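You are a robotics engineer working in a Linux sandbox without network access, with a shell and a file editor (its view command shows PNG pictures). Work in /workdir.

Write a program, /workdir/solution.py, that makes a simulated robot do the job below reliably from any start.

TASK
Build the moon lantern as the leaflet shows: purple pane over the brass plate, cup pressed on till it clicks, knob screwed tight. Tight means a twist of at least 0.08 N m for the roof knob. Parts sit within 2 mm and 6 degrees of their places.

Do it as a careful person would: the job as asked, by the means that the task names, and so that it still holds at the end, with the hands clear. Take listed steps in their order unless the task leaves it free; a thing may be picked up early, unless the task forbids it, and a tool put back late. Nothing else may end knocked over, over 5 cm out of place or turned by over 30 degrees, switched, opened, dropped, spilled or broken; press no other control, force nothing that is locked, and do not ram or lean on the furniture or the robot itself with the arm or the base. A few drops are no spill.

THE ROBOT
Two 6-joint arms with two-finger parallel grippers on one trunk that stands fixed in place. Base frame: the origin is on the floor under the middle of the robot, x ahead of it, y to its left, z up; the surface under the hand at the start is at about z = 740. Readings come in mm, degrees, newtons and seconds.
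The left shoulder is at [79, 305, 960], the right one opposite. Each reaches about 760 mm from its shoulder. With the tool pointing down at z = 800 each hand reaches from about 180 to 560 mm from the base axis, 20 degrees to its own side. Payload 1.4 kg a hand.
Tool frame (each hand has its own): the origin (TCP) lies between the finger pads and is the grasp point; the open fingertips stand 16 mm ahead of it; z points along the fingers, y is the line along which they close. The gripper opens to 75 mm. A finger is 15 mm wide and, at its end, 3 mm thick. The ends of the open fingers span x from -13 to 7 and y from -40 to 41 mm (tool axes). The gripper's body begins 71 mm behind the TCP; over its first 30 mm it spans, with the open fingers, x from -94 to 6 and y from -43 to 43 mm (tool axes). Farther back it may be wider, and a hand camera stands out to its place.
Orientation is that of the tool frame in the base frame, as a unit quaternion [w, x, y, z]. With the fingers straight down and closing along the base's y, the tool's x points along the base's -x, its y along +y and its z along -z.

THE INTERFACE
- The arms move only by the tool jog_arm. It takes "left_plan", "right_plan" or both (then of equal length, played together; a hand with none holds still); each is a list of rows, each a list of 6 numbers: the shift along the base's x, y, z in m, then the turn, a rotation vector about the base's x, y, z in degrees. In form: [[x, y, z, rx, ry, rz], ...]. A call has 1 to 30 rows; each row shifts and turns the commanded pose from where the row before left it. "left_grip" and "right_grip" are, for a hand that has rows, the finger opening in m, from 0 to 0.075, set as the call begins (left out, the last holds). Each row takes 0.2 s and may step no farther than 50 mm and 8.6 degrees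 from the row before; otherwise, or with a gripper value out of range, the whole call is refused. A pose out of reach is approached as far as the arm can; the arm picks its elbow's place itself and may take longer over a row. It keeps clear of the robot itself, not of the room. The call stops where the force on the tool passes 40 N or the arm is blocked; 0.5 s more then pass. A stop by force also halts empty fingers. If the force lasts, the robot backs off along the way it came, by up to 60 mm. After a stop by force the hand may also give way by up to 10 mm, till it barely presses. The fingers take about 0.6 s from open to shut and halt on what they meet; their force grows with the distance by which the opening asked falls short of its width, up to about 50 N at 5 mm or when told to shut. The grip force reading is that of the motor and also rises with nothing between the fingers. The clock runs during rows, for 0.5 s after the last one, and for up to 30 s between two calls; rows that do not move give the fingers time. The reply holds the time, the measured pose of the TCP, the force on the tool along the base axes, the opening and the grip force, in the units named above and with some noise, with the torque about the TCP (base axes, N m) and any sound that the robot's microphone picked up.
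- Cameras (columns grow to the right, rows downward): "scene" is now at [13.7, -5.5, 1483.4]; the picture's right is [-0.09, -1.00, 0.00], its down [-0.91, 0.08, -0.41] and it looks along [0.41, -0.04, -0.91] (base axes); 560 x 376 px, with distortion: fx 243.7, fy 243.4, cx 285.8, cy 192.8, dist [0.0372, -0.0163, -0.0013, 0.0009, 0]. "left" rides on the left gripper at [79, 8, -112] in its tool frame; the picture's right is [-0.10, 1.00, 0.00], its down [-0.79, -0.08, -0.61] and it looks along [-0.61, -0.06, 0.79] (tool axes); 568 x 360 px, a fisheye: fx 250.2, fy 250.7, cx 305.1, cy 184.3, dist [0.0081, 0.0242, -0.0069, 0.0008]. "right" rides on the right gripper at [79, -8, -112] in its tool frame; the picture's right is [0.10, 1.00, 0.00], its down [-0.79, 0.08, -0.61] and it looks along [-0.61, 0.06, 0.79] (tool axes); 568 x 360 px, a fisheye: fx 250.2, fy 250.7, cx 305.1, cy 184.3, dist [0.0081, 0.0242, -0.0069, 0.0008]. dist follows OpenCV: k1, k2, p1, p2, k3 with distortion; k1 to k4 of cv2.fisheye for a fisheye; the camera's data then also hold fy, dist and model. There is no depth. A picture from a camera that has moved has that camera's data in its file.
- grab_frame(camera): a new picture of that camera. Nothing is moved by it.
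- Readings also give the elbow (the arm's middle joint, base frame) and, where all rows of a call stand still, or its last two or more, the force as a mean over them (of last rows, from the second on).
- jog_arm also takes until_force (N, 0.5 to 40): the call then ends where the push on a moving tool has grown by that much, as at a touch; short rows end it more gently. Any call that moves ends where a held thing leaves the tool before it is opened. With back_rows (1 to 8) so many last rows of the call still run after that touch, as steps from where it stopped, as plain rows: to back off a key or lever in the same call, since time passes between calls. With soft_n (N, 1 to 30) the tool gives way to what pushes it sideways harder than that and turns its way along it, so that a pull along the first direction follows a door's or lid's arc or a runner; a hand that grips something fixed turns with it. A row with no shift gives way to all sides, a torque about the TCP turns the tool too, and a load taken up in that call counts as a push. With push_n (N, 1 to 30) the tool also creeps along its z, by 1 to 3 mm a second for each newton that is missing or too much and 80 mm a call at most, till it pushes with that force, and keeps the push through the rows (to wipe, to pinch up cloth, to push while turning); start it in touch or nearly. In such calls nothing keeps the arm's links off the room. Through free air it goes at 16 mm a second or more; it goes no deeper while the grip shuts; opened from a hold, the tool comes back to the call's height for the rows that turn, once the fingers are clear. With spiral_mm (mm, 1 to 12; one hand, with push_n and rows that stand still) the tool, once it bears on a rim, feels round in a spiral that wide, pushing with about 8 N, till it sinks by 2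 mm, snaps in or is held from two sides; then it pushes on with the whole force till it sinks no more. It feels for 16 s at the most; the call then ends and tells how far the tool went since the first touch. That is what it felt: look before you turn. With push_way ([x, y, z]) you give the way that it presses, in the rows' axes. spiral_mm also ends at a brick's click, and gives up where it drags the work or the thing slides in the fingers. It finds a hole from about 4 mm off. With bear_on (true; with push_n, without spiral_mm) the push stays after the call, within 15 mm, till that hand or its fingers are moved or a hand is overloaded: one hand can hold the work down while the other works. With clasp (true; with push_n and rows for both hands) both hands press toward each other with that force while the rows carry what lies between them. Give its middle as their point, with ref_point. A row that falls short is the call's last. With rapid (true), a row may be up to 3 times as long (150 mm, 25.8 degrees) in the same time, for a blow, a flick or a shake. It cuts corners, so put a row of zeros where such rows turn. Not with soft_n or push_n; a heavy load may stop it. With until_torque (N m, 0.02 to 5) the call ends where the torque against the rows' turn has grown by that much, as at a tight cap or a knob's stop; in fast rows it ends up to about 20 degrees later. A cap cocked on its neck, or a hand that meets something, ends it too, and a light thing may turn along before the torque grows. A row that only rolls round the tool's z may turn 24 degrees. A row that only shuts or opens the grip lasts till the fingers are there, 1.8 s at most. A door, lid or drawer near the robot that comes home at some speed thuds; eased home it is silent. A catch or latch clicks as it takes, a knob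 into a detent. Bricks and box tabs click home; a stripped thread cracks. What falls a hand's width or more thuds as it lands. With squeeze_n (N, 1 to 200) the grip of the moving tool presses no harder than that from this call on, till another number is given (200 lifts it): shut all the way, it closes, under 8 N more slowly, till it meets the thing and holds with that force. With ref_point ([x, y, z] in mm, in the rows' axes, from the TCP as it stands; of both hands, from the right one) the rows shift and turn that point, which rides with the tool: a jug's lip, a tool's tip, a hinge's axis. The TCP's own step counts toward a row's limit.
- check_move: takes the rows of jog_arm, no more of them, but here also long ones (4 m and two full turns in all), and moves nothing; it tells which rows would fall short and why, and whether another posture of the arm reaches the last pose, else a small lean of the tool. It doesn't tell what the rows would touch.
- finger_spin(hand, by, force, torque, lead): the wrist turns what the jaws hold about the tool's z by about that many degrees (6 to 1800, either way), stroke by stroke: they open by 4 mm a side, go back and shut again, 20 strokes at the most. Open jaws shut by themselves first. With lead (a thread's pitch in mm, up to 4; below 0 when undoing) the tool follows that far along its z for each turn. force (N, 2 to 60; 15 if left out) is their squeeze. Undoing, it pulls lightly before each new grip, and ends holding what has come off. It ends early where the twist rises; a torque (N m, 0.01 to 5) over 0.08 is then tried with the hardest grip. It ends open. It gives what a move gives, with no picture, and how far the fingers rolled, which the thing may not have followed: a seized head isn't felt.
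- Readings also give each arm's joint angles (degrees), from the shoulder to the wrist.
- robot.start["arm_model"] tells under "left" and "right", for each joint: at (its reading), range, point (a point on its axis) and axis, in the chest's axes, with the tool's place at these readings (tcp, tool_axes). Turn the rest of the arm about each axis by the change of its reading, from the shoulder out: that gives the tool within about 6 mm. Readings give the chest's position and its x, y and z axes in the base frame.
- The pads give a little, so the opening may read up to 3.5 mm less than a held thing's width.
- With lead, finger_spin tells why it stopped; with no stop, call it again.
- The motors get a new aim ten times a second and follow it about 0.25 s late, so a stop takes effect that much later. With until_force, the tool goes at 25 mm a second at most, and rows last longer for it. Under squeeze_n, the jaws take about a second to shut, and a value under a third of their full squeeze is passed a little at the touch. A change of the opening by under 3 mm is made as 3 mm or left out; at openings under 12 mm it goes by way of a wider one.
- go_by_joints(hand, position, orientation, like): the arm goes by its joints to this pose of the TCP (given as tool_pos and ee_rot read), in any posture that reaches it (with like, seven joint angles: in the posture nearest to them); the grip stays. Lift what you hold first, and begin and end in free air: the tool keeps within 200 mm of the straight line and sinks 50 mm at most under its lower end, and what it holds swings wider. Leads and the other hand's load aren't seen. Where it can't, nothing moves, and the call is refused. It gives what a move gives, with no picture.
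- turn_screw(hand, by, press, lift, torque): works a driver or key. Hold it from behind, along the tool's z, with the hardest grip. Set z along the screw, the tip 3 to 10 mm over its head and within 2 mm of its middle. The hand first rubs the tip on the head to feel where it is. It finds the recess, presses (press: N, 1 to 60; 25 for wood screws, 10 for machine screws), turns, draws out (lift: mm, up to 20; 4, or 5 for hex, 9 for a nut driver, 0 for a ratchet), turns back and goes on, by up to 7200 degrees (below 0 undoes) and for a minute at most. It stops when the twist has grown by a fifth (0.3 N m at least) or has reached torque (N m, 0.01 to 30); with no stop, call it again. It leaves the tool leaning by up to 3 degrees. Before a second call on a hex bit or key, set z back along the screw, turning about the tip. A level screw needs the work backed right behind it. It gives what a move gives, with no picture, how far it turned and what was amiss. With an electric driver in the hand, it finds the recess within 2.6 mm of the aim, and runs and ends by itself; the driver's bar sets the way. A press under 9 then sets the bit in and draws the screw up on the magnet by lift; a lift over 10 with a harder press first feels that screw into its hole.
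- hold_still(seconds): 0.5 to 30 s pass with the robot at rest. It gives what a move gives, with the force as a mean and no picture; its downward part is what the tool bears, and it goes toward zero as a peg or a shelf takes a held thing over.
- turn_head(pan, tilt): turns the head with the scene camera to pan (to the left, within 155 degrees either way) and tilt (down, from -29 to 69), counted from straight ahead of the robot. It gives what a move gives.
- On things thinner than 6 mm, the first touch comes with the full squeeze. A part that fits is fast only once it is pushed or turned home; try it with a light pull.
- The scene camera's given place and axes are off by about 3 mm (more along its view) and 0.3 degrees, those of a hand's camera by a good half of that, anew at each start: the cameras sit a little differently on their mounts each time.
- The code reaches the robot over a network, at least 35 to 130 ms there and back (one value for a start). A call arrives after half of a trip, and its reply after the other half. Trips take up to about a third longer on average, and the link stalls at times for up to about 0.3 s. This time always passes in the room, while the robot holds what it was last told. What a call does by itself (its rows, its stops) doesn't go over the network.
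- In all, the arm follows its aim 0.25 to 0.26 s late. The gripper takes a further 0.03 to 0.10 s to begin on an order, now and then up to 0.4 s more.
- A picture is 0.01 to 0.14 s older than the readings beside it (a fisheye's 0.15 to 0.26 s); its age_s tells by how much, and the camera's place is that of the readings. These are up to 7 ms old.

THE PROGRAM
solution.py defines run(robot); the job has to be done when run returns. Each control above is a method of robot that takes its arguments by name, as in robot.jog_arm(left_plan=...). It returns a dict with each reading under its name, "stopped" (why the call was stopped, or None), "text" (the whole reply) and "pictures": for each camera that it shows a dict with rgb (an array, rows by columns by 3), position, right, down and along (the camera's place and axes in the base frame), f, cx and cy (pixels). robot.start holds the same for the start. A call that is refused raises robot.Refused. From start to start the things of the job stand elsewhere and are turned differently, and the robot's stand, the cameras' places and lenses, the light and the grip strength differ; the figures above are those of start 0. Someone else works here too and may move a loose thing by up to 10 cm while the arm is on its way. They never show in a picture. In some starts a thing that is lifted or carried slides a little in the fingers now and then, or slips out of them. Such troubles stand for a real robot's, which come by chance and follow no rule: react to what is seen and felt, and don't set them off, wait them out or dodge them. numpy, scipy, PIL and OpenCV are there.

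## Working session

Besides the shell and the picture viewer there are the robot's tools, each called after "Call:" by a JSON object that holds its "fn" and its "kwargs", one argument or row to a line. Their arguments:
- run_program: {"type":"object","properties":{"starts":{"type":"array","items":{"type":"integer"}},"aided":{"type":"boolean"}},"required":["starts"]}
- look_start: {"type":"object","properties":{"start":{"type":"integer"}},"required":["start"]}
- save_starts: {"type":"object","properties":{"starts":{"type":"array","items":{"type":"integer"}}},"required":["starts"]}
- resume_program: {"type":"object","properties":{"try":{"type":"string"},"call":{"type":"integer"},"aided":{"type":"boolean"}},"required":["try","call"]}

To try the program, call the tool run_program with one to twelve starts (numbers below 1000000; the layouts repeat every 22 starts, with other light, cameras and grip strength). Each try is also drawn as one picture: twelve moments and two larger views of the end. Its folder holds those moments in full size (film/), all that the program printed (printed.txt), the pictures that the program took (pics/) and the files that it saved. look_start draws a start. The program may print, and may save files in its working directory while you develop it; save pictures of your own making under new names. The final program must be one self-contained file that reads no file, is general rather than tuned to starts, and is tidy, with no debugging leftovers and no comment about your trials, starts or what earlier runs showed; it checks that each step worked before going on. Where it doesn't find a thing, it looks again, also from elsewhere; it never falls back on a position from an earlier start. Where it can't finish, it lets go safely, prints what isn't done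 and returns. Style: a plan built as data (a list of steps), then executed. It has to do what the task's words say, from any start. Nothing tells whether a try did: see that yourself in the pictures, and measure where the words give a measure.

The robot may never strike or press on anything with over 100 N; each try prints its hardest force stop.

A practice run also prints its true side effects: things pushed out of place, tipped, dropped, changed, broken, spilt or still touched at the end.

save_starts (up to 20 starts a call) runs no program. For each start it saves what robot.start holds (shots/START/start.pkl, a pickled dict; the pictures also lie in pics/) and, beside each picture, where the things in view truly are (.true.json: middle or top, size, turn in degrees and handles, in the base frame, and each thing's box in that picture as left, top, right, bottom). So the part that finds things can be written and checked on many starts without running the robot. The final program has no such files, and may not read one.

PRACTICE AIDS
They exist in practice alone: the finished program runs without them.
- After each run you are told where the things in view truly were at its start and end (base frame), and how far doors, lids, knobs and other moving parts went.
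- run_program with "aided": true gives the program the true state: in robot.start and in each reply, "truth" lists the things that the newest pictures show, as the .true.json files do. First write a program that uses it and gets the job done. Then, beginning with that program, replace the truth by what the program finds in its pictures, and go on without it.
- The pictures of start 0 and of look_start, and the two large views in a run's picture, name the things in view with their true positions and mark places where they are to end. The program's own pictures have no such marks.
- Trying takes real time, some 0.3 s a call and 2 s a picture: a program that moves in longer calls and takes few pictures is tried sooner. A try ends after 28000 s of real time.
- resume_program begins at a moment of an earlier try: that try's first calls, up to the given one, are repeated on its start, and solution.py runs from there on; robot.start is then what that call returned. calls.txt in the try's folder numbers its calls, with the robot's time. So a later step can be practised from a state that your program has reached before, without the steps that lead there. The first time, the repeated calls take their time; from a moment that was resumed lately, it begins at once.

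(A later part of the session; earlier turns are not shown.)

```bash
cd /workdir && cat src/a_geom.py src/b_kin.py src/c_parts.py
```

```text
import os
from collections import namedtuple
from itertools import islice

os.environ.setdefault("OPENBLAS_NUM_THREADS", "1")

import cv2
import numpy as np
from scipy.optimize import linear_sum_assignment
from scipy.spatial import ConvexHull
from scipy.spatial.transform import Rotation

inv = np.linalg.inv
norm = np.linalg.norm
UP = np.array([0.0, 0.0, 1.0])
TABLE = 740.0
HANDS = ("left", "right")

# Ranges of hue, saturation and brightness, once the picture is balanced so that the table has TABLE_COLOUR.
TABLE_COLOUR = np.float32([0.55, 0.69, 0.56])
COLOURS = {
    "table": ((106, 150), (0.11, 0.40), (0.20, 9)),
    "walnut": ((-15, 42), (0.08, 0.56), (0.10, 0.56)),
    "beech": ((32, 66), (0.16, 0.48), (0.32, 9)),
    "copper": ((8, 33), (0.46, 9), (0.15, 9)),
    "brass": ((32, 68), (0.44, 9), (0.12, 9)),
    "white": ((-999, 106), (-1, 0.23), (0.45, 9)),
    "paper": ((-999, 999), (-1, 0.13), (0.50, 9)),
    "black": ((-999, 999), (-1, 0.34), (-1, 0.31)),
    "purple": ((-115, -55), (0.22, 9), (0.12, 9)),
    "orange": ((14, 38), (0.45, 9), (0.25, 9)),
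    "teal": ((158, 195), (0.38, 9), (0.15, 9)),
    "yellow": ((40, 66), (0.44, 9), (0.20, 9)),
}


# ---------------------------------------------------------------- poses (4 x 4, mm)

def unit(v):
    return v / (norm(v, axis=-1, keepdims=True) + 1e-12)


def rot(w):
    angle = float(np.sqrt(w[0] * w[0] + w[1] * w[1] + w[2] * w[2]))
    if angle < 1e-12:
        return np.eye(3)
    k = cross_matrix(w) / angle
    return np.eye(3) + np.sin(angle) * k + (1 - np.cos(angle)) * k @ k


def rotvec(r):
    return Rotation.from_matrix(r).as_rotvec()


def pose(r=None, p=None):
    m = np.eye(4)
    if r is not None:
        m[:3, :3] = r
    if p is not None:
        m[:3, 3] = p
    return m


def shift(x=0.0, y=0.0, z=0.0):
    return pose(p=(x, y, z))


def turn(x=0.0, y=0.0, z=0.0):
    return pose(rot(np.radians([x, y, z])))


def twist(v):
    return pose(rot(v[3:]), v[:3])


def untwist(m):
    return np.r_[m[:3, 3], rotvec(m[:3, :3])]


def cross_matrix(v):
    return np.array([[0, -v[2], v[1]], [v[2], 0, -v[0]], [-v[1], v[0], 0]])


def adjoint(m):
    """Carries a twist from the frame m into the frame that m is given in."""
    a = np.zeros((6, 6))
    a[:3, :3] = a[3:, 3:] = m[:3, :3]
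    a[:3, 3:] = cross_matrix(m[:3, 3]) @ m[:3, :3]
    return a


def apply(m, points):
    return np.asarray(points, float) @ m[:3, :3].T + m[:3, 3]


def yaw_of(m):
    return np.degrees(np.arctan2(m[1, 0], m[0, 0]))


def tilt_of(m):
    return np.degrees(np.arccos(np.clip(m[2, 2], -1, 1)))


def wrap(angle, period=360.0):
    return (angle + period / 2) % period - period / 2


def spread(x, y, z, rx, ry, rz):
    """Standard deviations of a pose, given in mm and degrees."""
    return np.r_[x, y, z, np.radians([rx, ry, rz])]


# ---------------------------------------------------------------- shapes

def rect(a, b, z, x=0.0, y=0.0):
    return np.array([[x + i * a / 2, y + j * b / 2, z] for i, j in ((1, 1), (-1, 1), (-1, -1), (1, -1))])


def circle(diameter, z, x=0.0, y=0.0, count=16):
    t = np.arange(count) * 2 * np.pi / count
    return np.c_[x + diameter / 2 * np.cos(t), y + diameter / 2 * np.sin(t), np.full(count, float(z))]


class Shape:
    """A rigid thing as convex solids, which hide what is behind them, and edges, which are looked for."""

    def __init__(self):
        self.solids, self.edges, self.corners = [], [], []

    def solid(self, *rings, colour=None):
        points = np.vstack(rings)
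        planes = np.unique(ConvexHull(points).equations.round(5), axis=0)
        middle = (points.min(0) + points.max(0)) / 2
        self.solids.append((planes, middle, norm(points - middle, axis=1).max(), colour))
        self.corners.append(points)
        return self

    def outline(self, *rings, hole=False):
        """Edges of the surface through a rising stack of rings; a single ring is a mark on a top face."""
        count = len(rings[0])
        nxt = np.roll(np.arange(count), -1)
        sides = [unit(np.cross(b[nxt] - a, b - a[nxt])) * (-1 if hole else 1) for a, b in zip(rings, rings[1:])]
        top = np.tile(UP, (count, 1))
        faces = [-top] + sides + [top] if sides else [top, top]
        for k, ring in enumerate(rings):
            for i in range(count):
                n1, n2 = faces[k][i], faces[k + 1][i]
                self.edges.append((ring[i], ring[nxt[i]], n1, n2, not sides or n1 @ n2 < 0.85))
        for k, side in enumerate(sides):
            for i in range(count):
                self.edges.append((rings[k][i], rings[k + 1][i], side[i - 1], side[i], side[i - 1] @ side[i] < 0.85))
        return self

    def body(self, *rings, colour=None):
        return self.solid(*rings, colour=colour).outline(*rings)

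    def done(self, step=2.5):
        rows = []
        for k, (a, b, _, _, _) in enumerate(self.edges):
            count = max(1, int(round(norm(b - a) / step)))
            keep = range(1, count - 1) if count > 6 else range(count)
            rows += [(k, (i + 0.5) / count) for i in keep]
        self.edge = np.array([r[0] for r in rows], int)
        self.part = np.array([r[1] for r in rows])
        a, b, self.n1, self.n2, self.sharp = (np.array([e[i] for e in self.edges])[self.edge] for i in range(5))
        self.points, self.along = a + self.part[:, None] * (b - a), unit(b - a)
        self.box = np.array([np.vstack(self.corners).min(0), np.vstack(self.corners).max(0)])
        self.middle, self.radius = self.box.mean(0), norm(self.box[1] - self.box[0]) / 2
        self.colours = np.array([list(COLOURS).index(s[3]) if s[3] else -1 for s in self.solids] + [-1])
        return self

    def hit(self, eye, ends, grow=0.0):
        """For lines from eye to ends: the share of the way at which each first meets the shape, and the solid met."""
        way = ends - eye
        length = norm(way, axis=1)
        first, which = np.full(len(ends), np.inf), np.full(len(ends), -1)
        for k, (planes, middle, radius, _) in enumerate(self.solids):
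            to = middle - eye
            near = np.flatnonzero(to @ to - (way @ to / length) ** 2 < (radius + 2 * abs(grow)) ** 2)
            if not len(near):
                continue
            rate = way[near] @ planes[:, :3].T
            rate[np.abs(rate) < 1e-9] = 1e-9
            t = (grow - planes[:, :3] @ eye - planes[:, 3]) / rate
            enter, leave = np.where(rate < 0, t, 0).max(1), np.where(rate > 0, t, np.inf).min(1)
            met = (enter < leave) & (enter < first[near])
            first[near[met]], which[near[met]] = enter[met], k
        return first, which

    def distance(self, points):
        """A lower bound of each point's distance from the shape; below zero inside."""
        return np.min([(points @ s[0][:, :3].T + s[0][:, 3]).max(1) for s in self.solids], axis=0)

    def skin(self, step):
        """Points about a step apart all over the surface."""
        grid = np.stack(np.meshgrid(*[np.linspace(a, b, int((b - a) / step) + 2) for a, b in self.box.T]), -1)
        points = [self.points[::max(1, int(step / 4))]]
        for planes, *_ in self.solids:
            near = grid.reshape(-1, 3)
            near = near[np.abs((near @ planes[:, :3].T + planes[:, 3]).max(1)) < step / 2]
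            for _ in range(3):
                depth = near @ planes[:, :3].T + planes[:, 3]
                near = near - planes[depth.argmax(1), :3] * depth.max(1)[:, None]
            points.append(near)
        points = np.vstack(self.corners + points)
        return points[np.unique(np.floor(points / (0.8 * step)), axis=0, return_index=True)[1]]


# ---------------------------------------------------------------- arm kinematics

SHOULDER_OFFSET, UPPER_ARM, FOREARM, WRIST = 20.0, 264.0, np.array([-60.0, 0.0, 245.0]), 74.0
TCP_FROM_WRIST = np.array([44.0, 0.0, 166.3])


def about(axis, angle):
    """Rotations about one base axis, for an array of angles."""
    i, j = (axis + 1) % 3, (axis + 2) % 3
    r = np.zeros(np.shape(angle) + (3, 3))
    r[..., axis, axis] = 1
    r[..., i, i] = r[..., j, j] = np.cos(angle)
    r[..., j, i] = np.sin(angle)
    r[..., i, j] = -r[..., j, i]
    return r


class Chain:
    """One arm. Joints, in radians: azimuth, three pitches, side tilt and roll. Works on arrays of postures."""

    def __init__(self, start, hand):
        model, used = start["arm_model"][hand], [0, 1, 3, 4, 5, 6]
        self.used, self.side = used, 1 if hand == "left" else -1
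        self.sign = np.array([-self.side, 1, 1, 1, -self.side, -self.side])
        self.zero = np.radians([0, 0, 0, 0, 90, 0])
        self.low, self.high = np.sort([self.joints(column) for column in np.array(model["range"]).T], axis=0)
        self.high[3] -= np.radians(5)  # the wrist meets its stop before its reading shows it
        self.origin = np.array(start["chest position"]) + [*model["point"][0][:2], model["point"][1][2]]

    def joints(self, angles):
        return self.sign * (np.radians(np.asarray(angles, float)[self.used]) - self.zero)

    def links(self, q):
        """The joints' points (6), their axes (6) and the tool's pose."""
        q = np.asarray(q)
        swing = about(2, q[..., 0])
        upper, fore, wrist = (swing @ about(1, q[..., 1:k].sum(-1)) for k in (2, 3, 4))
        tilted = wrist @ about(0, q[..., 4])
        points = [self.origin + 0 * swing[..., 0]]
        for step in (SHOULDER_OFFSET * swing[..., 0], UPPER_ARM * upper[..., 2], fore @ FOREARM, WRIST * wrist[..., 2]):
            points.append(points[-1] + step)
        tool = np.zeros(q.shape[:-1] + (4, 4))
        tool[..., :3, :3] = tilted @ about(2, q[..., 5])
        tool[..., :3, 3] = points[-1] + tool[..., :3, :3] @ TCP_FROM_WRIST
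        tool[..., 3, 3] = 1
        axes = [swing[..., 2]] + [swing[..., 1]] * 3 + [wrist[..., 0], tilted[..., 2]]
        return np.stack(points + points[-1:], -2), np.stack(axes, -2), tool

    def tool(self, q):
        return self.links(q)[2]

    def jacobian(self, q):
        points, axes, tool = self.links(q)
        return np.vstack([np.cross(axes, tool[:3, 3] - points).T, axes.T])

    def solve(self, tool):
        """Postures for tool poses, and how many degrees each keeps from the limits (below zero: out of reach)."""
        r = tool[..., :3, :3]
        wrist = tool[..., :3, 3] - r @ TCP_FROM_WRIST - self.origin
        azimuth = np.arctan2(wrist[..., 1], wrist[..., 0])
        r = about(2, -azimuth) @ r
        pitch = np.arctan2(r[..., 0, 2], r[..., 2, 2]) % (2 * np.pi)
        out = np.hypot(wrist[..., 0], wrist[..., 1]) - SHOULDER_OFFSET - WRIST * np.sin(pitch)
        up = wrist[..., 2] - WRIST * np.cos(pitch)
        fore, span = norm(FOREARM), np.hypot(out, up)
        cos = (span ** 2 - UPPER_ARM ** 2 - fore ** 2) / (2 * UPPER_ARM * fore)
        bend = np.arccos(np.clip(cos, -1, 1))
        shoulder = np.arctan2(out, up) - np.arctan2(fore * np.sin(bend), UPPER_ARM + fore * np.cos(bend))
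        elbow = bend - np.arctan2(FOREARM[0], FOREARM[2])
        q = np.stack([azimuth, shoulder, elbow, pitch - shoulder - elbow,
                      -np.arcsin(np.clip(r[..., 1, 2], -1, 1)), np.arctan2(r[..., 1, 0], r[..., 1, 1])], -1)
        return q, np.where(cos > 1, -10 - 100 * (cos - 1), self.room(q))

    def room(self, q):
        straight = np.degrees(q[..., 2] + np.arctan2(FOREARM[0], FOREARM[2]))
        return np.minimum(np.degrees(np.minimum(q - self.low, self.high - q).min(-1)), (straight - 15) / 2)


# ---------------------------------------------------------------- the kit

QUARTERS = [turn(z=90 * k) for k in range(4)]
PANES = ("purple", "orange", "teal", "yellow")
FIXTURES = ("leaflet", "pane rack", "post rack")
DECK, CHIMNEY = 22.0, 56.0  # the heights of the base's top and of the roof's
THREAD, PITCH = 6.0, 1.0


def block(a, b, low, high, x=0.0, y=0.0):
    return rect(a, b, low, x, y), rect(a, b, high, x, y)


def turned(*profile):
    return [circle(diameter, z, count=32 if profile[0][0] > 15 else 12) for diameter, z in profile]


def base_shape():
    shape = Shape().body(*block(132, 132, 0, DECK), colour="walnut")
    for quarter in QUARTERS:
        shape.outline(apply(quarter, rect(14.4, 14.4, DECK, 45, 45)))
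    return shape.body(*turned((6, DECK), (6, 28)), colour="brass")


def post_shape():
    corner = [(10, 10), (2.5, 10), (2.5, 5), (-2.5, 5), (-2.5, 10), (-10, 10)]
    ring = np.array(corner + [(-10, -10)] + [(y, x) for x, y in corner[:0:-1]], float)
    shape = Shape().solid(*block(20, 20, 0, 100), colour="black")
    shape.outline(*[np.c_[ring, np.full(len(ring), z)] for z in (0, 100)])
    shape.body(*block(13, 13, -12, 0), colour="black")
    return shape.body(*turned((7, 100), (7, 108), (4, 110)), colour="brass")


def crown_shape():
    shape = Shape().outline(*block(120, 120, 0, 12)).outline(*block(60, 60, 0, 12), hole=True)
    for quarter in QUARTERS:
        shape.solid(*[apply(quarter, ring) for ring in block(120, 30, 0, 12, 0, 45)], colour="walnut")
        shape.outline(apply(quarter, circle(7.8, 12, 45, 45)))
    return shape


def roof_shape():
    shape = Shape().body(*block(112, 112, 10, 12.6), rect(32, 32, 35.6), colour="copper")
    shape.body(*block(27.7, 27.7, 35.6, 56), colour="copper").body(*block(59, 59, 0, 10), colour="copper")
    return shape.body(*turned((6, 56), (6, 66.6)), colour="brass")


def knob_shape():
    shape = Shape().body(*turned((22.3, 0), (22.3, 3), (28, 6.3), (28, 20), (20, 25), (4, 30.4)), colour="brass")
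    return shape.solid(*turned((4, 30), (1, 35)), colour="brass")


SHAPES = {
    "base": base_shape().done(4),
    "post": post_shape().done(),
    "crown": crown_shape().done(4),
    "roof": roof_shape().done(3),
    "knob": knob_shape().done(),
    "cup": Shape().body(*turned((44, 0), (44, 20)), colour="brass").done(),
    "candle": Shape().body(*turned((36.5, 0), (36.5, 41)), colour="white")
                     .solid(*turned((4, 41), (9, 51), (1, 62))).done(),
    "post rack": Shape().body(*block(250, 56, 0, 20), colour="beech").done(5),
    "pane rack": Shape().body(*block(104, 216, 0, 23.5), colour="beech").done(5),
    "leaflet": Shape().body(rect(2, 420, 0, -67), rect(2, 420, 272, 67), colour="paper").done(12),
    **{pane: Shape().body(*block(79, 4, 0, 98), colour=pane).done() for pane in PANES},
}
LANTERN = Shape().body(*block(132, 132, 0, 150), rect(30, 30, 190)).done(50)

RACK_OF_POSTS = [shift(60 * i - 90, 0, 20) @ QUARTERS[i % 2] for i in range(4)]
RACK_OF_PANES = [shift(0, 56 * i - 84, 8) for i in range(4)]
POSTS = ("post 1", "post 2", "post 3", "post 4")
PLATE = np.array([[x, -62.5, DECK] for x in range(-24, 25, 4)])

# How a thing may rest on the table: its pose there, the turns to try, and the height at which to lay out a picture.
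RESTS = {
    "leaflet": [(np.eye(4), range(-40, 41, 10), 0)],
    "pane rack": [(np.eye(4), range(0, 180, 10), 23)],
    "post rack": [(np.eye(4), range(0, 180, 10), 20)],
    "roof": [(np.eye(4), range(0, 90, 10), 12)],
    "base": [(np.eye(4), range(0, 90, 10), DECK)],
    "crown": [(np.eye(4), range(0, 90, 10), 12)],
    "cup": [(np.eye(4), [0], 12)],
    "candle": [(np.eye(4), [0], 22)],
    "knob": [(shift(z=14) @ turn(y=90), range(0, 360, 30), 14), (np.eye(4), [0], 14)],
}
SYMMETRY = {"pane rack": 180, "post rack": 180, "roof": 90, "base": 90, "crown": 90}
PLAY = {  # how far a thing may be from its place in another one
    "post": spread(0.4, 0.4, 0.1, 0.2, 0.2, 1.5), "pane": spread(0.4, 0.3, 0.3, 0.3, 0.2, 0.4),
    "racked pane": spread(1.5, 1, 0.1, 2.5, 0.1, 0.7), "cup": spread(0.3, 0.3, 0.3, 0.3, 0.3, 0),
    "candle": spread(0.6, 0.6, 0.5, 0.3, 0.3, 0), "crown": spread(0.7, 0.7, 0.3, 0.2, 0.2, 0.7),
    "roof": spread(0.5, 0.5, 0.5, 0.2, 0.2, 0.7), "knob": spread(0.3, 0.3, 1, 0.5, 0.5, 0),
}


def spun(place, step):
    return np.array([place @ turn(z=angle) for angle in range(0, 360, step)])


# What each part sits in, and its places there. The base's plate is on its -y side.
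SEATS = {
    "cup": ("base", spun(shift(z=DECK), 15)),
    "candle": ("cup", spun(shift(z=9), 15)),
    **{post: ("base", spun(np.eye(4), 90) @ shift(-45, -45, DECK)) for post in POSTS},
    **{pane: ("base", quarter @ spun(shift(0, -45, DECK), 180)) for pane, quarter in zip(PANES, QUARTERS)},
    "crown": ("base", spun(shift(z=DECK + 100), 90)),
    "roof": ("crown", spun(shift(z=3.7), 90)),
    "knob": ("roof", spun(shift(z=CHIMNEY + THREAD), 15)),
}


class Fit:
    """How a part goes into its place: from what height, how far off its tips may be, and the pushes that bring it home."""

    def __init__(self, entry, within, forces, tips=((0, 0, 0),), inset=0.0, tilt=0.0):
        self.entry, self.within, self.forces, self.tips = entry, np.array(within), forces, np.array(tips, float)
        self.inset, self.tilt = inset, tilt
        self.targets = self.tips[:, :2] - inset * np.sign(self.tips[:, :2])

    def towards(self, point):
        """The same, tilted so that the tip nearer to the point goes in first."""
        return Fit(self.entry, self.within, self.forces, self.tips, self.inset, np.copysign(self.tilt, point[0]))


FITS = {
    "cup": Fit(6, (1.5, 1.5), (6, 12, 18, 24, 30)),
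    "candle": Fit(11, (1.0, 1.0), (3, 3, 5)),
    "post": Fit(12, (0.9, 0.9), (4, 4, 8), [(0, 0, -12)]),
    "pane": Fit(100, (1.3, 0.4), (3, 3, 5), [(-39.5, 0, 0), (39.5, 0, 0)], 1.3, 8.0),
    "crown": Fit(10, (1.0, 1.0), (4, 4, 8), [(-45, -45, 0), (45, 45, 0)]),
    "roof": Fit(8.3, (0.8, 0.8), (4, 4, 8), [(-30, -30, 0), (30, 30, 0)]),
    "knob": Fit(4.6, (1.0, 1.0), (2, 2)),
}


def kind(name):
    return "post" if name in POSTS else "pane" if name in PANES else name


def shape_of(name):
    return SHAPES["post" if name in POSTS else name]


# ---------------------------------------------------------------- the robot's own shapes

def finger_shape(*sides, apart=0.0):
    shape = Shape()
    sections = ((-63, -58, 25), (-50, -51.5, 23.8), (-10.5, -26.9, 7.3), (2, -19, 5.2), (16, -6.9, 2.7))
    for side in sides:
        rings = [rect(6 - back, thick, z, (6 + back) / 2, side * (thick + apart) / 2) for z, back, thick in sections]
        shape.body(*rings[1:3], colour="black").body(*rings[2:], colour="black").solid(*rings[:2])
    return shape


def palm_shape():
    shape = Shape()
    for x in (-69, -19):
        shape.body(*block(50, 86, -101, -64, x), rect(50, 86, -63, x))
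    shape.body(*[circle(76, z, -44, 0, 8) for z in (-200, -150, -101)])
    return shape.body(*block(76, 16, -128, -108, 28)).done(12)


FINGERS = [(side, finger_shape(side).done(6)) for side in (1, -1)]
SHAPES["jaws"] = finger_shape(1, -1, apart=75).done(1.5)
SHAPES["jaws"].sharp[:] = False
PALM = palm_shape()
CAMERA = Shape().body(*block(32, 32, -28, 4)).done(10)
LINK = Shape().body(*block(90, 90, -45, 300)).done(60)
STAND = Shape().body(*block(400, 820, 860, 922, -34)).done(200)
```

```bash
cd /workdir && cat src/d_picture.py src/f_arm.py src/h_eyes.py
```

```text
# ---------------------------------------------------------------- pictures

TURNS = 8


class Picture:
    """One picture with its lens, and maps of where it shows each colour and edges of each direction."""

    def __init__(self, camera, data):
        self.camera, self.rgb = camera, np.asarray(data["rgb"])
        self.focal = np.array([data["f"], data.get("fy", data["f"])])
        self.centre = np.array([data["cx"], data["cy"]])
        self.lens, self.fisheye = np.asarray(data["dist"], float), data["model"] == "fisheye"
        left, _, right = np.linalg.svd(np.array([data["right"], data["down"], data["along"]]).T)
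        self.told = pose(left @ right, data["position"])
        self.size = np.array(self.rgb.shape[1::-1])
        self.light = ((np.arange(256) / 255) ** 1.5).astype(np.float32)[self.rgb]
        self.maps = {}

    def project(self, points):
        k = self.lens
        if self.fisheye:
            radius = np.hypot(points[..., 0], points[..., 1]) + 1e-9
            angle = np.arctan2(radius, points[..., 2])
            a2 = angle * angle
            scale = angle * (1 + a2 * (k[0] + a2 * (k[1] + a2 * (k[2] + a2 * k[3])))) / radius
            return points[..., :2] * scale[..., None] * self.focal + self.centre
        x, y = (np.clip(points[..., i] / np.maximum(points[..., 2], 1), -2, 2) for i in (0, 1))
        r2 = x * x + y * y
        scale = 1 + r2 * (k[0] + r2 * (k[1] + r2 * k[4]))
        return np.stack([x * scale + 2 * k[2] * x * y + k[3] * (r2 + 2 * x * x),
                         y * scale + k[2] * (r2 + 2 * y * y) + 2 * k[3] * x * y], -1) * self.focal + self.centre

    def shows(self, points):
        pixels = self.project(points)
        ahead = unit(points)[..., 2] > 0.45
        return ahead & (pixels > 4).all(-1) & (pixels < self.size - 5).all(-1)

    def sample(self, image, pixels):
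        pixels = pixels.astype(np.float32)
        return cv2.remap(image, pixels[..., 0], pixels[..., 1], cv2.INTER_LINEAR)

    def table_colour(self, eye, known=None):
        """The commonest tint where the table must be, or the known one if too little of it is in view."""
        x, y = np.meshgrid(np.arange(340, 700, 6.0), np.arange(-450, 550, 6.0))
        points = apply(inv(eye), np.stack([x, y, 0 * x + TABLE], -1))
        shown = self.shows(points)
        values = self.sample(self.rgb, self.project(points))[shown].astype(np.float32) / 255
        usual = TABLE_COLOUR if known is None else known
        ratios = np.log((values + 0.01) / usual)
        alike = np.abs(ratios - ratios[:, 1:2]).max(1) < (0.22 if known is None else 0.09)
        values = values[alike & (ratios[:, 1] > -0.45) & (values[:, 1] > 1.03 * values[:, [0, 2]].max(1))]
        return np.median(values, 0) if len(values) > (50 if known is None else 1500) else usual

    def classify(self, table):
        gains = (TABLE_COLOUR / table / 255).astype(np.float32)
        balanced = self.rgb * gains
        glare = np.clip((self.rgb.min(2, keepdims=True) - np.float32(225)) / 25, 0, 1)
        hsv = cv2.cvtColor(balanced + glare * (balanced.max(2, keepdims=True) - balanced), cv2.COLOR_RGB2HSV)
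        channels = ((hsv[..., 0] + 130) % 360 - 130, hsv[..., 1].copy(), hsv[..., 2].copy())
        self.colour = np.zeros((len(COLOURS) + 1,) + self.rgb.shape[:2], np.float32)
        for image, ranges in zip(self.colour, COLOURS.values()):
            depth = [np.minimum(c - low, high - c) / soft for c, (low, high), soft in zip(channels, ranges, (7, 0.1, 0.1))]
            np.clip(np.minimum(np.minimum(depth[0], depth[1]), depth[2]) + 0.5, 0, 1, out=image)

    def stack(self, blur):
        """The colour maps followed by the edge maps, blurred and flattened."""
        if not self.maps:
            smooth = cv2.GaussianBlur(self.rgb.astype(np.float32), (0, 0), 0.7)
            gx, gy = (cv2.Sobel(smooth, -1, *order, scale=1 / 8) for order in ((1, 0), (0, 1)))
            total = np.ones((1, 3), np.float32)
            xx, yy, xy = (cv2.transform(a * b, total) for a, b in ((gx, gx), (gy, gy), (gx, gy)))
            same, differ = (xx - yy) / (xx + yy + 60), 2 * xy / (xx + yy + 60)
            angles = np.arange(TURNS, dtype=np.float32) * np.float32(2 * np.pi / TURNS)
            self.maps[0] = [*self.colour] + [same * np.cos(a) + differ * np.sin(a) for a in angles]
        if blur not in self.maps:
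            self.maps[blur] = np.array([cv2.GaussianBlur(m, (0, 0), blur) for m in self.maps[0]]).ravel()
        return self.maps[blur]

    def flat_index(self, channel, pixels):
        column = np.clip(np.rint(pixels[..., 0]).astype(int), 0, self.size[0] - 1)
        row = np.clip(np.rint(pixels[..., 1]).astype(int), 0, self.size[1] - 1)
        return (channel * self.size[1] + row) * self.size[0] + column

    def edges_near(self, pixels, normals, reach):
        """Along each normal: the offset of the likeliest edge, and its contrast (zero where there is none)."""
        offsets = np.arange(-reach - 1.5, reach + 1.51, 0.5)
        line = pixels[:, None] + offsets[None, :, None] * normals[:, None]
        aside = normals[:, None, ::-1] * [0.8, -0.8]
        profile = sum(self.sample(self.light, line + k * aside) for k in (-1, 0, 1)) / 3
        slope = norm(profile[:, 2:] - profile[:, :-2], axis=2) / np.sqrt(profile.mean((1, 2)) + 0.01)[:, None]
        before, here, after, offsets = slope[:, :-2], slope[:, 1:-1], slope[:, 2:], offsets[2:-2]
        merit = (here >= before) * (here >= after) * here / (here + 0.12) * np.exp(-0.5 * (offsets / reach) ** 2)
        best, rows = merit.argmax(1), np.arange(len(pixels))
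        a, b, c = before[rows, best], here[rows, best], after[rows, best]
        offset = offsets[best] + 0.25 * np.clip((a - c) / np.minimum(a - 2 * b + c, -1e-9), -1, 1)
        return offset, b * (merit[rows, best] > 0)


def hidden(eye, points, bodies):
    """Which of the points lie behind one of the bodies, each given as pose, shape and margin."""
    behind = np.zeros(len(points), bool)
    way = unit(points - eye)
    for place, shape, margin in bodies:
        to = apply(place, shape.middle) - eye
        near = np.flatnonzero(~behind & (to @ to - np.maximum(way @ to, 0) ** 2 < (shape.radius + margin) ** 2))
        if len(near):
            back = inv(place)
            behind[near] = shape.hit(apply(back, eye), apply(back, points[near]), margin)[0] < 1
    return behind


class Outline:
    """The points on a thing's edges that a camera should see, with the colour due on either side of each."""

    def __init__(self, picture, shape, seen_from, bodies):
        eye = inv(seen_from)[:3, 3]
        view = eye - shape.points
        one, other = (shape.n1 * view).sum(1), (shape.n2 * view).sum(1)
        keep = np.flatnonzero(np.where(shape.sharp, (one > 0) | (other > 0), one * other < 0))
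        keep = keep[shape.hit(eye, shape.points[keep], -0.15)[0] > 1]
        self.whole = len(keep)
        keep = keep[picture.shows(apply(seen_from, shape.points[keep]))]
        keep = keep[~hidden(np.zeros(3), apply(seen_from, shape.points[keep]), bodies)]
        points, along, view = shape.points[keep], shape.along[keep], view[keep]
        across = unit(np.cross(view, along)) * (norm(view, axis=1) / picture.focal[0])[:, None]
        pixels = picture.project(apply(seen_from, points))
        ahead = picture.project(apply(seen_from, points + along)) - pixels
        normals = unit(ahead)[:, ::-1] * [1, -1]
        normals *= np.sign(((picture.project(apply(seen_from, points + across)) - pixels) * normals).sum(1))[:, None]
        solid = shape.hit(eye, np.vstack([points + k * across for k in (0.4, -0.4, 1.6, -1.6)]))[1].reshape(4, -1)
        rim = (solid[:2] < 0).any(0)
        gaps = pixels[None] - pixels[:, None]
        crowded = ((np.abs((gaps * normals[:, None]).sum(2)) < 2.2) & (np.abs(normals @ normals.T) > 0.8)
                   & (np.abs((gaps * unit(ahead)[:, None]).sum(2)) < np.maximum(2.5, 2.5 * norm(ahead, axis=1))[:, None])
                   & (norm(np.cross(points[None] - points[:, None], along[:, None]), axis=2) > 1.5)).any(1)
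        use = (rim | ~crowded) & (norm(ahead, axis=1) * norm(view, axis=1) > 0.15 * picture.focal[0])
        self.share = len(keep) / max(self.whole, 1)
        self.points, self.normals, self.rim = points[use], normals[use], rim[use]
        self.sides = shape.colours[solid[2:, use]]
        self.pixel_mm = norm(view[use], axis=1) / picture.focal[0]

    def pixels(self, picture, seen_from):
        """Where the points fall, and how that changes with a twist of the thing."""
        points = apply(seen_from, self.points)
        pixels = picture.project(points)
        rate = np.stack([(picture.project(points + 0.01 * axis) - pixels) / 0.01 for axis in seen_from[:3, :3].T], -1)
        return pixels, np.concatenate([rate, np.cross(self.points[:, None], rate)], -1)

    def probes(self, pixels):
        """Places, maps and weights whose weighted sum is high where the thing is: its edges, and its colour inside only."""
        angle = np.arctan2(self.normals[:, 1], self.normals[:, 0])
        edge = len(COLOURS) + 1 + np.rint(angle / np.pi * TURNS).astype(int) % TURNS
        own = np.where(self.sides < 0, self.sides[::-1], self.sides)
        weight = np.where(self.sides < 0, -0.5, 0.5 + 0.3 * self.rim) * (own >= 0)
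        return (np.stack([pixels, pixels + 1.6 * self.normals, pixels - 1.6 * self.normals], 1),
                np.c_[edge, own.T % (len(COLOURS) + 1)], np.c_[0.5 + 0.5 * self.rim, weight.T])


# ---------------------------------------------------------------- driving an arm

class Trouble(Exception):
    """Something did not go as planned."""


STILL = np.radians([0.06, 0.1, 0.2, 0.2, 0.2, 0.3])  # smaller moves are left out, as a joint would jump past them
STROKE = np.radians([0.8, 1.3, 1.3, 1.3, 1.1, 1.1])  # after a move this long, a joint trails by its usual lag
STIFFNESS = np.array([90, 90, 90, 25, 10, 10]) * 1e3  # N mm per radian
SHOULDER = np.eye(6)[1]


class Arm:
    """Sends joint paths as rows, leading each joint by its friction, and keeps the readings."""

    def __init__(self, robot, hand):
        self.robot, self.hand, self.chain = robot, hand, Chain(robot.start, hand)
        self.belief, self.q, self.slack, self.friction = None, None, np.zeros(6), np.ones(6)
        self.read(robot.start)
        self.aim = self.q.copy()
        self.mount = inv(self.chain.tool(self.q)) @ Picture(hand, robot.start["pictures"][hand]).told

    def read(self, reply):
        q = self.chain.joints(reply[self.hand + "_joint angles"])
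        rate = self.chain.jacobian(q)[:3]
        miss = reply[self.hand + "_tool_pos"] - self.chain.tool(q)[:3, 3]
        q = q + rate.T @ np.linalg.solve(rate @ rate.T + 200 ** 2 * np.eye(3), miss)
        if self.belief:
            self.slack = np.clip(self.slack + (q - self.q) / np.radians(0.25), -1, 1)
            self.belief.arm_moved(self.hand, q - self.q)
        self.q, self.width, self.reply = q, reply[self.hand + "_width"], reply

    def lag(self, q):
        """How far friction, which grows with the weight that a joint bears, keeps it behind its command."""
        points, axes, tool = self.chain.links(q)
        shoulder, elbow, wrist = np.cross(axes[1], points[1:4] - [points[4], points[4], tool[:3, 3]])[:, 2]
        return self.friction * np.radians([0.45, max(shoulder / 250, 0.7), max(elbow / 240, 0.9),
                                           0.82 + max(wrist, 0) / 400, 0.87, 0.88])

    def send(self, aims, pace=1.0, rest=0, grip=None, **options):
        """Leads the command through the given postures. Gives the last reply."""
        path = [self.aim]
        for aim in aims:
            tools = self.chain.tool(np.linspace(path[-1], aim, 9))
            way = norm(np.diff(tools[:, :3, 3], axis=0), axis=1).max()
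            angle = np.degrees(norm(np.diff(tools[:, :3, :3], axis=0), axis=(1, 2)).max() / np.sqrt(2))
            path += list(np.linspace(path[-1], aim, 1 + max(1, int(np.ceil(8 * max(way / 45, angle / 8) / pace))))[1:])
        path += [path[-1]] * rest
        tools = self.chain.tool(np.array(path))
        rows = [[*(b[:3, 3] - a[:3, 3]) / 1000, *np.degrees(rotvec(b[:3, :3] @ a[:3, :3].T))] for a, b in zip(tools, tools[1:])]
        if grip is not None:
            options[self.hand + "_grip"] = grip / 1000
        for first in range(0, len(rows), 30):
            self.read(self.robot.jog_arm(**{self.hand + "_plan": rows[first:first + 30]}, **options))
            self.aim = path[min(first + 30, len(rows))]
            if self.reply["stopped"]:
                self.aim = self.q.copy()
                break
        return self.reply

    def follow(self, postures, free=True, **options):
        """Moves through true postures and then takes the lead off. In free air, it learns from what is left over."""
        belief, aims, stroke = self.belief, [], np.zeros(6)
        true, here, slack, lead = belief.posture(self.hand), self.q, self.slack, self.aim - self.q
        for goal in postures:
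            moving = np.abs(goal - true) > STILL
            sign = np.where(moving, np.sign(goal - true), slack)
            stroke = stroke * (sign == slack) + moving * np.abs(goal - true)
            true, slack = np.where(moving, goal, true), sign
            wanted = np.where(moving, self.lag(here) * slack, lead)
            if np.abs(wanted - lead).max() > 0.01:
                aims.append(here + 0.2 * lead + 0.8 * wanted)
            here = np.where(moving, belief.reading_for(self.hand, goal), here)
            lead = np.where(moving, self.lag(here) * slack, lead)
            aims.append(here + lead)
        reply = self.send(aims + [aims[-1]] * 2 + [here], **options)
        if reply["stopped"] or np.abs(self.q - here).max() > 0.09 and free:
            self.aim = self.q.copy()
            raise Trouble(f"the {self.hand} arm was held up ({reply['stopped']})")
        self.slack = np.where(stroke > STROKE / 2, slack, self.slack)
        if free:
            short = (here - self.q) * (stroke > STROKE / 2)
            SHORT.append((self.hand, options.get("pace"), short * slack, stroke, self.friction, here))  #D
            rate = 0.1 if options["pace"] < 0.3 else 0.02
            self.friction = np.clip(self.friction + rate * short * slack / self.lag(here), 0.6, 1.6)
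            self.aim = self.aim - np.where(np.abs(short) > 0.4 * self.lag(here), 0.6, 0.3) * short
        return reply

    def drag(self, postures):
        """Moves against a drag, which bends the wrist: what one step leaves undone is added to the next."""
        extra = np.zeros(6)
        for goal in postures + postures[-1:]:
            self.follow([goal + extra], False, pace=0.15)
            extra = np.clip(extra + 0.6 * (goal - self.belief.posture(self.hand)), -0.1, 0.1)

    def sink(self, angle, rows=6):
        """Lowers the hand by the shoulder alone, so that no other joint jumps."""
        start = np.maximum(self.aim, self.q + 1.1 * self.lag(self.q)) * SHOULDER + self.aim * (1 - SHOULDER)
        return self.send([(self.aim + start) / 2, *np.linspace(start, start + SHOULDER * angle, rows)], rest=1)

    def press(self, force, point, rows=4):
        """Bears down on a point with about this force; with none, takes the load off."""
        wrench = np.r_[-force * UP, np.cross(point - self.chain.tool(self.q)[:3, 3], -force * UP)]
        lead = self.chain.jacobian(self.q).T @ wrench / STIFFNESS
        aim = self.q + lead + np.clip(2 * lead, -self.lag(self.q), self.lag(self.q))
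        return self.send(np.linspace(self.aim, aim, rows + 1)[1:], rest=1)

    def grip(self, width, **options):
        return self.send([], rest=1, grip=width, **options)


# ---------------------------------------------------------------- looking

SLIPPED, PUSHED = spread(5, 0.5, 5, 2, 10, 2), spread(8, 8, 0, 0, 0, 5)


class Eyes:
    """Takes pictures and keeps the belief true to them."""

    def __init__(self, robot, belief):
        self.robot, self.belief = robot, belief
        self.tables, self.table, self.plate = {}, None, np.zeros(4)
        for post, place in zip(POSTS, RACK_OF_POSTS):
            belief.join(post, "post rack", place, PLAY["post"])
        for pane, place in zip(PANES, RACK_OF_PANES):
            belief.join(pane, "pane rack", place, PLAY["racked pane"])
        for hand in HANDS:
            self.sight(hand, robot.start).fit_jaws()

    def sight(self, camera, reply=None):
        picture = Picture(camera, (reply or self.robot.grab_frame(camera=camera))["pictures"][camera])
        if camera == "scene":
            self.belief.head = picture.told
        self.tables[camera] = picture.table_colour(self.belief.camera(camera)[0], self.tables.get(camera))
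        picture.classify(self.tables[camera])
        return Sight(self.belief, picture)

    def look(self, camera, within=1e4, skip=()):
        """Fits all that lies near a camera to a new picture. Gives the sight, with each seen thing's match.

        What is held may have slid and what matches badly may have been pushed: these are also looked for more widely."""
        belief, sight = self.belief, self.sight(camera)
        eye = belief.camera(camera)[0][:3, 3]
        names = [n for n in belief.local if n not in ("leaflet", *skip) and norm(belief.pose(n)[:3, 3] - eye) < within]
        before = belief.copy()
        sight.matches = sight.fit(names)
        for root in sorted({belief.root(name) for name in sight.matches}):
            was, held = sight.agreement(root), belief.holder.get(root) == camera and root in sight.matches
            if was is None or was > 0.6 and not held:
                continue
            after, outline = belief.copy(), sight.seen.get(root)
            spots = sight.edge_spots(root, outline) if held else None
            belief.restore(before)
            belief.loosen(root, SLIPPED if root in belief.holder else PUSHED)
            loosened, matches = belief.copy(), sight.fit(names)
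            now = sight.agreement(root, matches) or 0
            slid = held and np.percentile(np.abs(sight.edge_spots(root, outline) - spots), 94) > 1.3
            if held: note("     held", root, was, now, float(np.percentile(np.abs(sight.edge_spots(root, outline) - spots), 94)))  #D
            if now > max(was + (0.01 if slid else 0.1), 0.66):
                note("     SHIFTED", root, was, now)  #D
                before, sight.matches = loosened, matches
            else:
                belief.restore(after)
        if sight.matches.get("base", 0) > 0.6:
            self.find_plate(sight)
        return sight

    def map_table(self, sight):
        """The table's top, as the distance of each cell of the grid from its rim."""
        bare = (sight.from_above(0, 0)[0] > 0.5).astype(np.uint8)
        _, labels, sizes, _ = cv2.connectedComponentsWithStats(cv2.morphologyEx(bare, cv2.MORPH_OPEN, np.ones((3, 3))))
        cells = np.argwhere(labels == 1 + sizes[1:, -1].argmax())[:, ::-1]
        top = cv2.fillConvexPoly(np.zeros_like(bare), cv2.convexHull(cells.astype(np.int32)), 1)
        self.table = CELL * cv2.distanceTransform(np.pad(top, 1), cv2.DIST_L2, 5)[1:-1, 1:-1]

    def discover(self, sight, name, region):
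        """Finds a thing in a region of the table. Tells whether it did."""
        belief, new = self.belief, name not in self.belief.local
        if not sight.find(name, region & (self.table > 0)):
            return False
        if name == "base":
            self.plate *= 0
            self.find_plate(sight)
        if name == "post rack" and new and belief.pose(name)[1, 0] > 0:
            belief.put(name, belief.pose(name) @ turn(z=180), spread(2, 2, 0, 0, 0, 1))
            sight.fit(belief.family(name), guessed=True)
        return True

    def find_plate(self, sight):
        """Keeps the base's frame turned to the side on which the pictures so far have shown most brass."""
        base = self.belief.pose("base")
        self.plate += [sight.tint("brass", apply(base @ quarter, PLATE), ["base"])[0] for quarter in QUARTERS]
        side = int(self.plate.argmax())
        if side:
            self.belief.relabel("base", QUARTERS[side])
            self.plate = np.roll(self.plate, -side)
```

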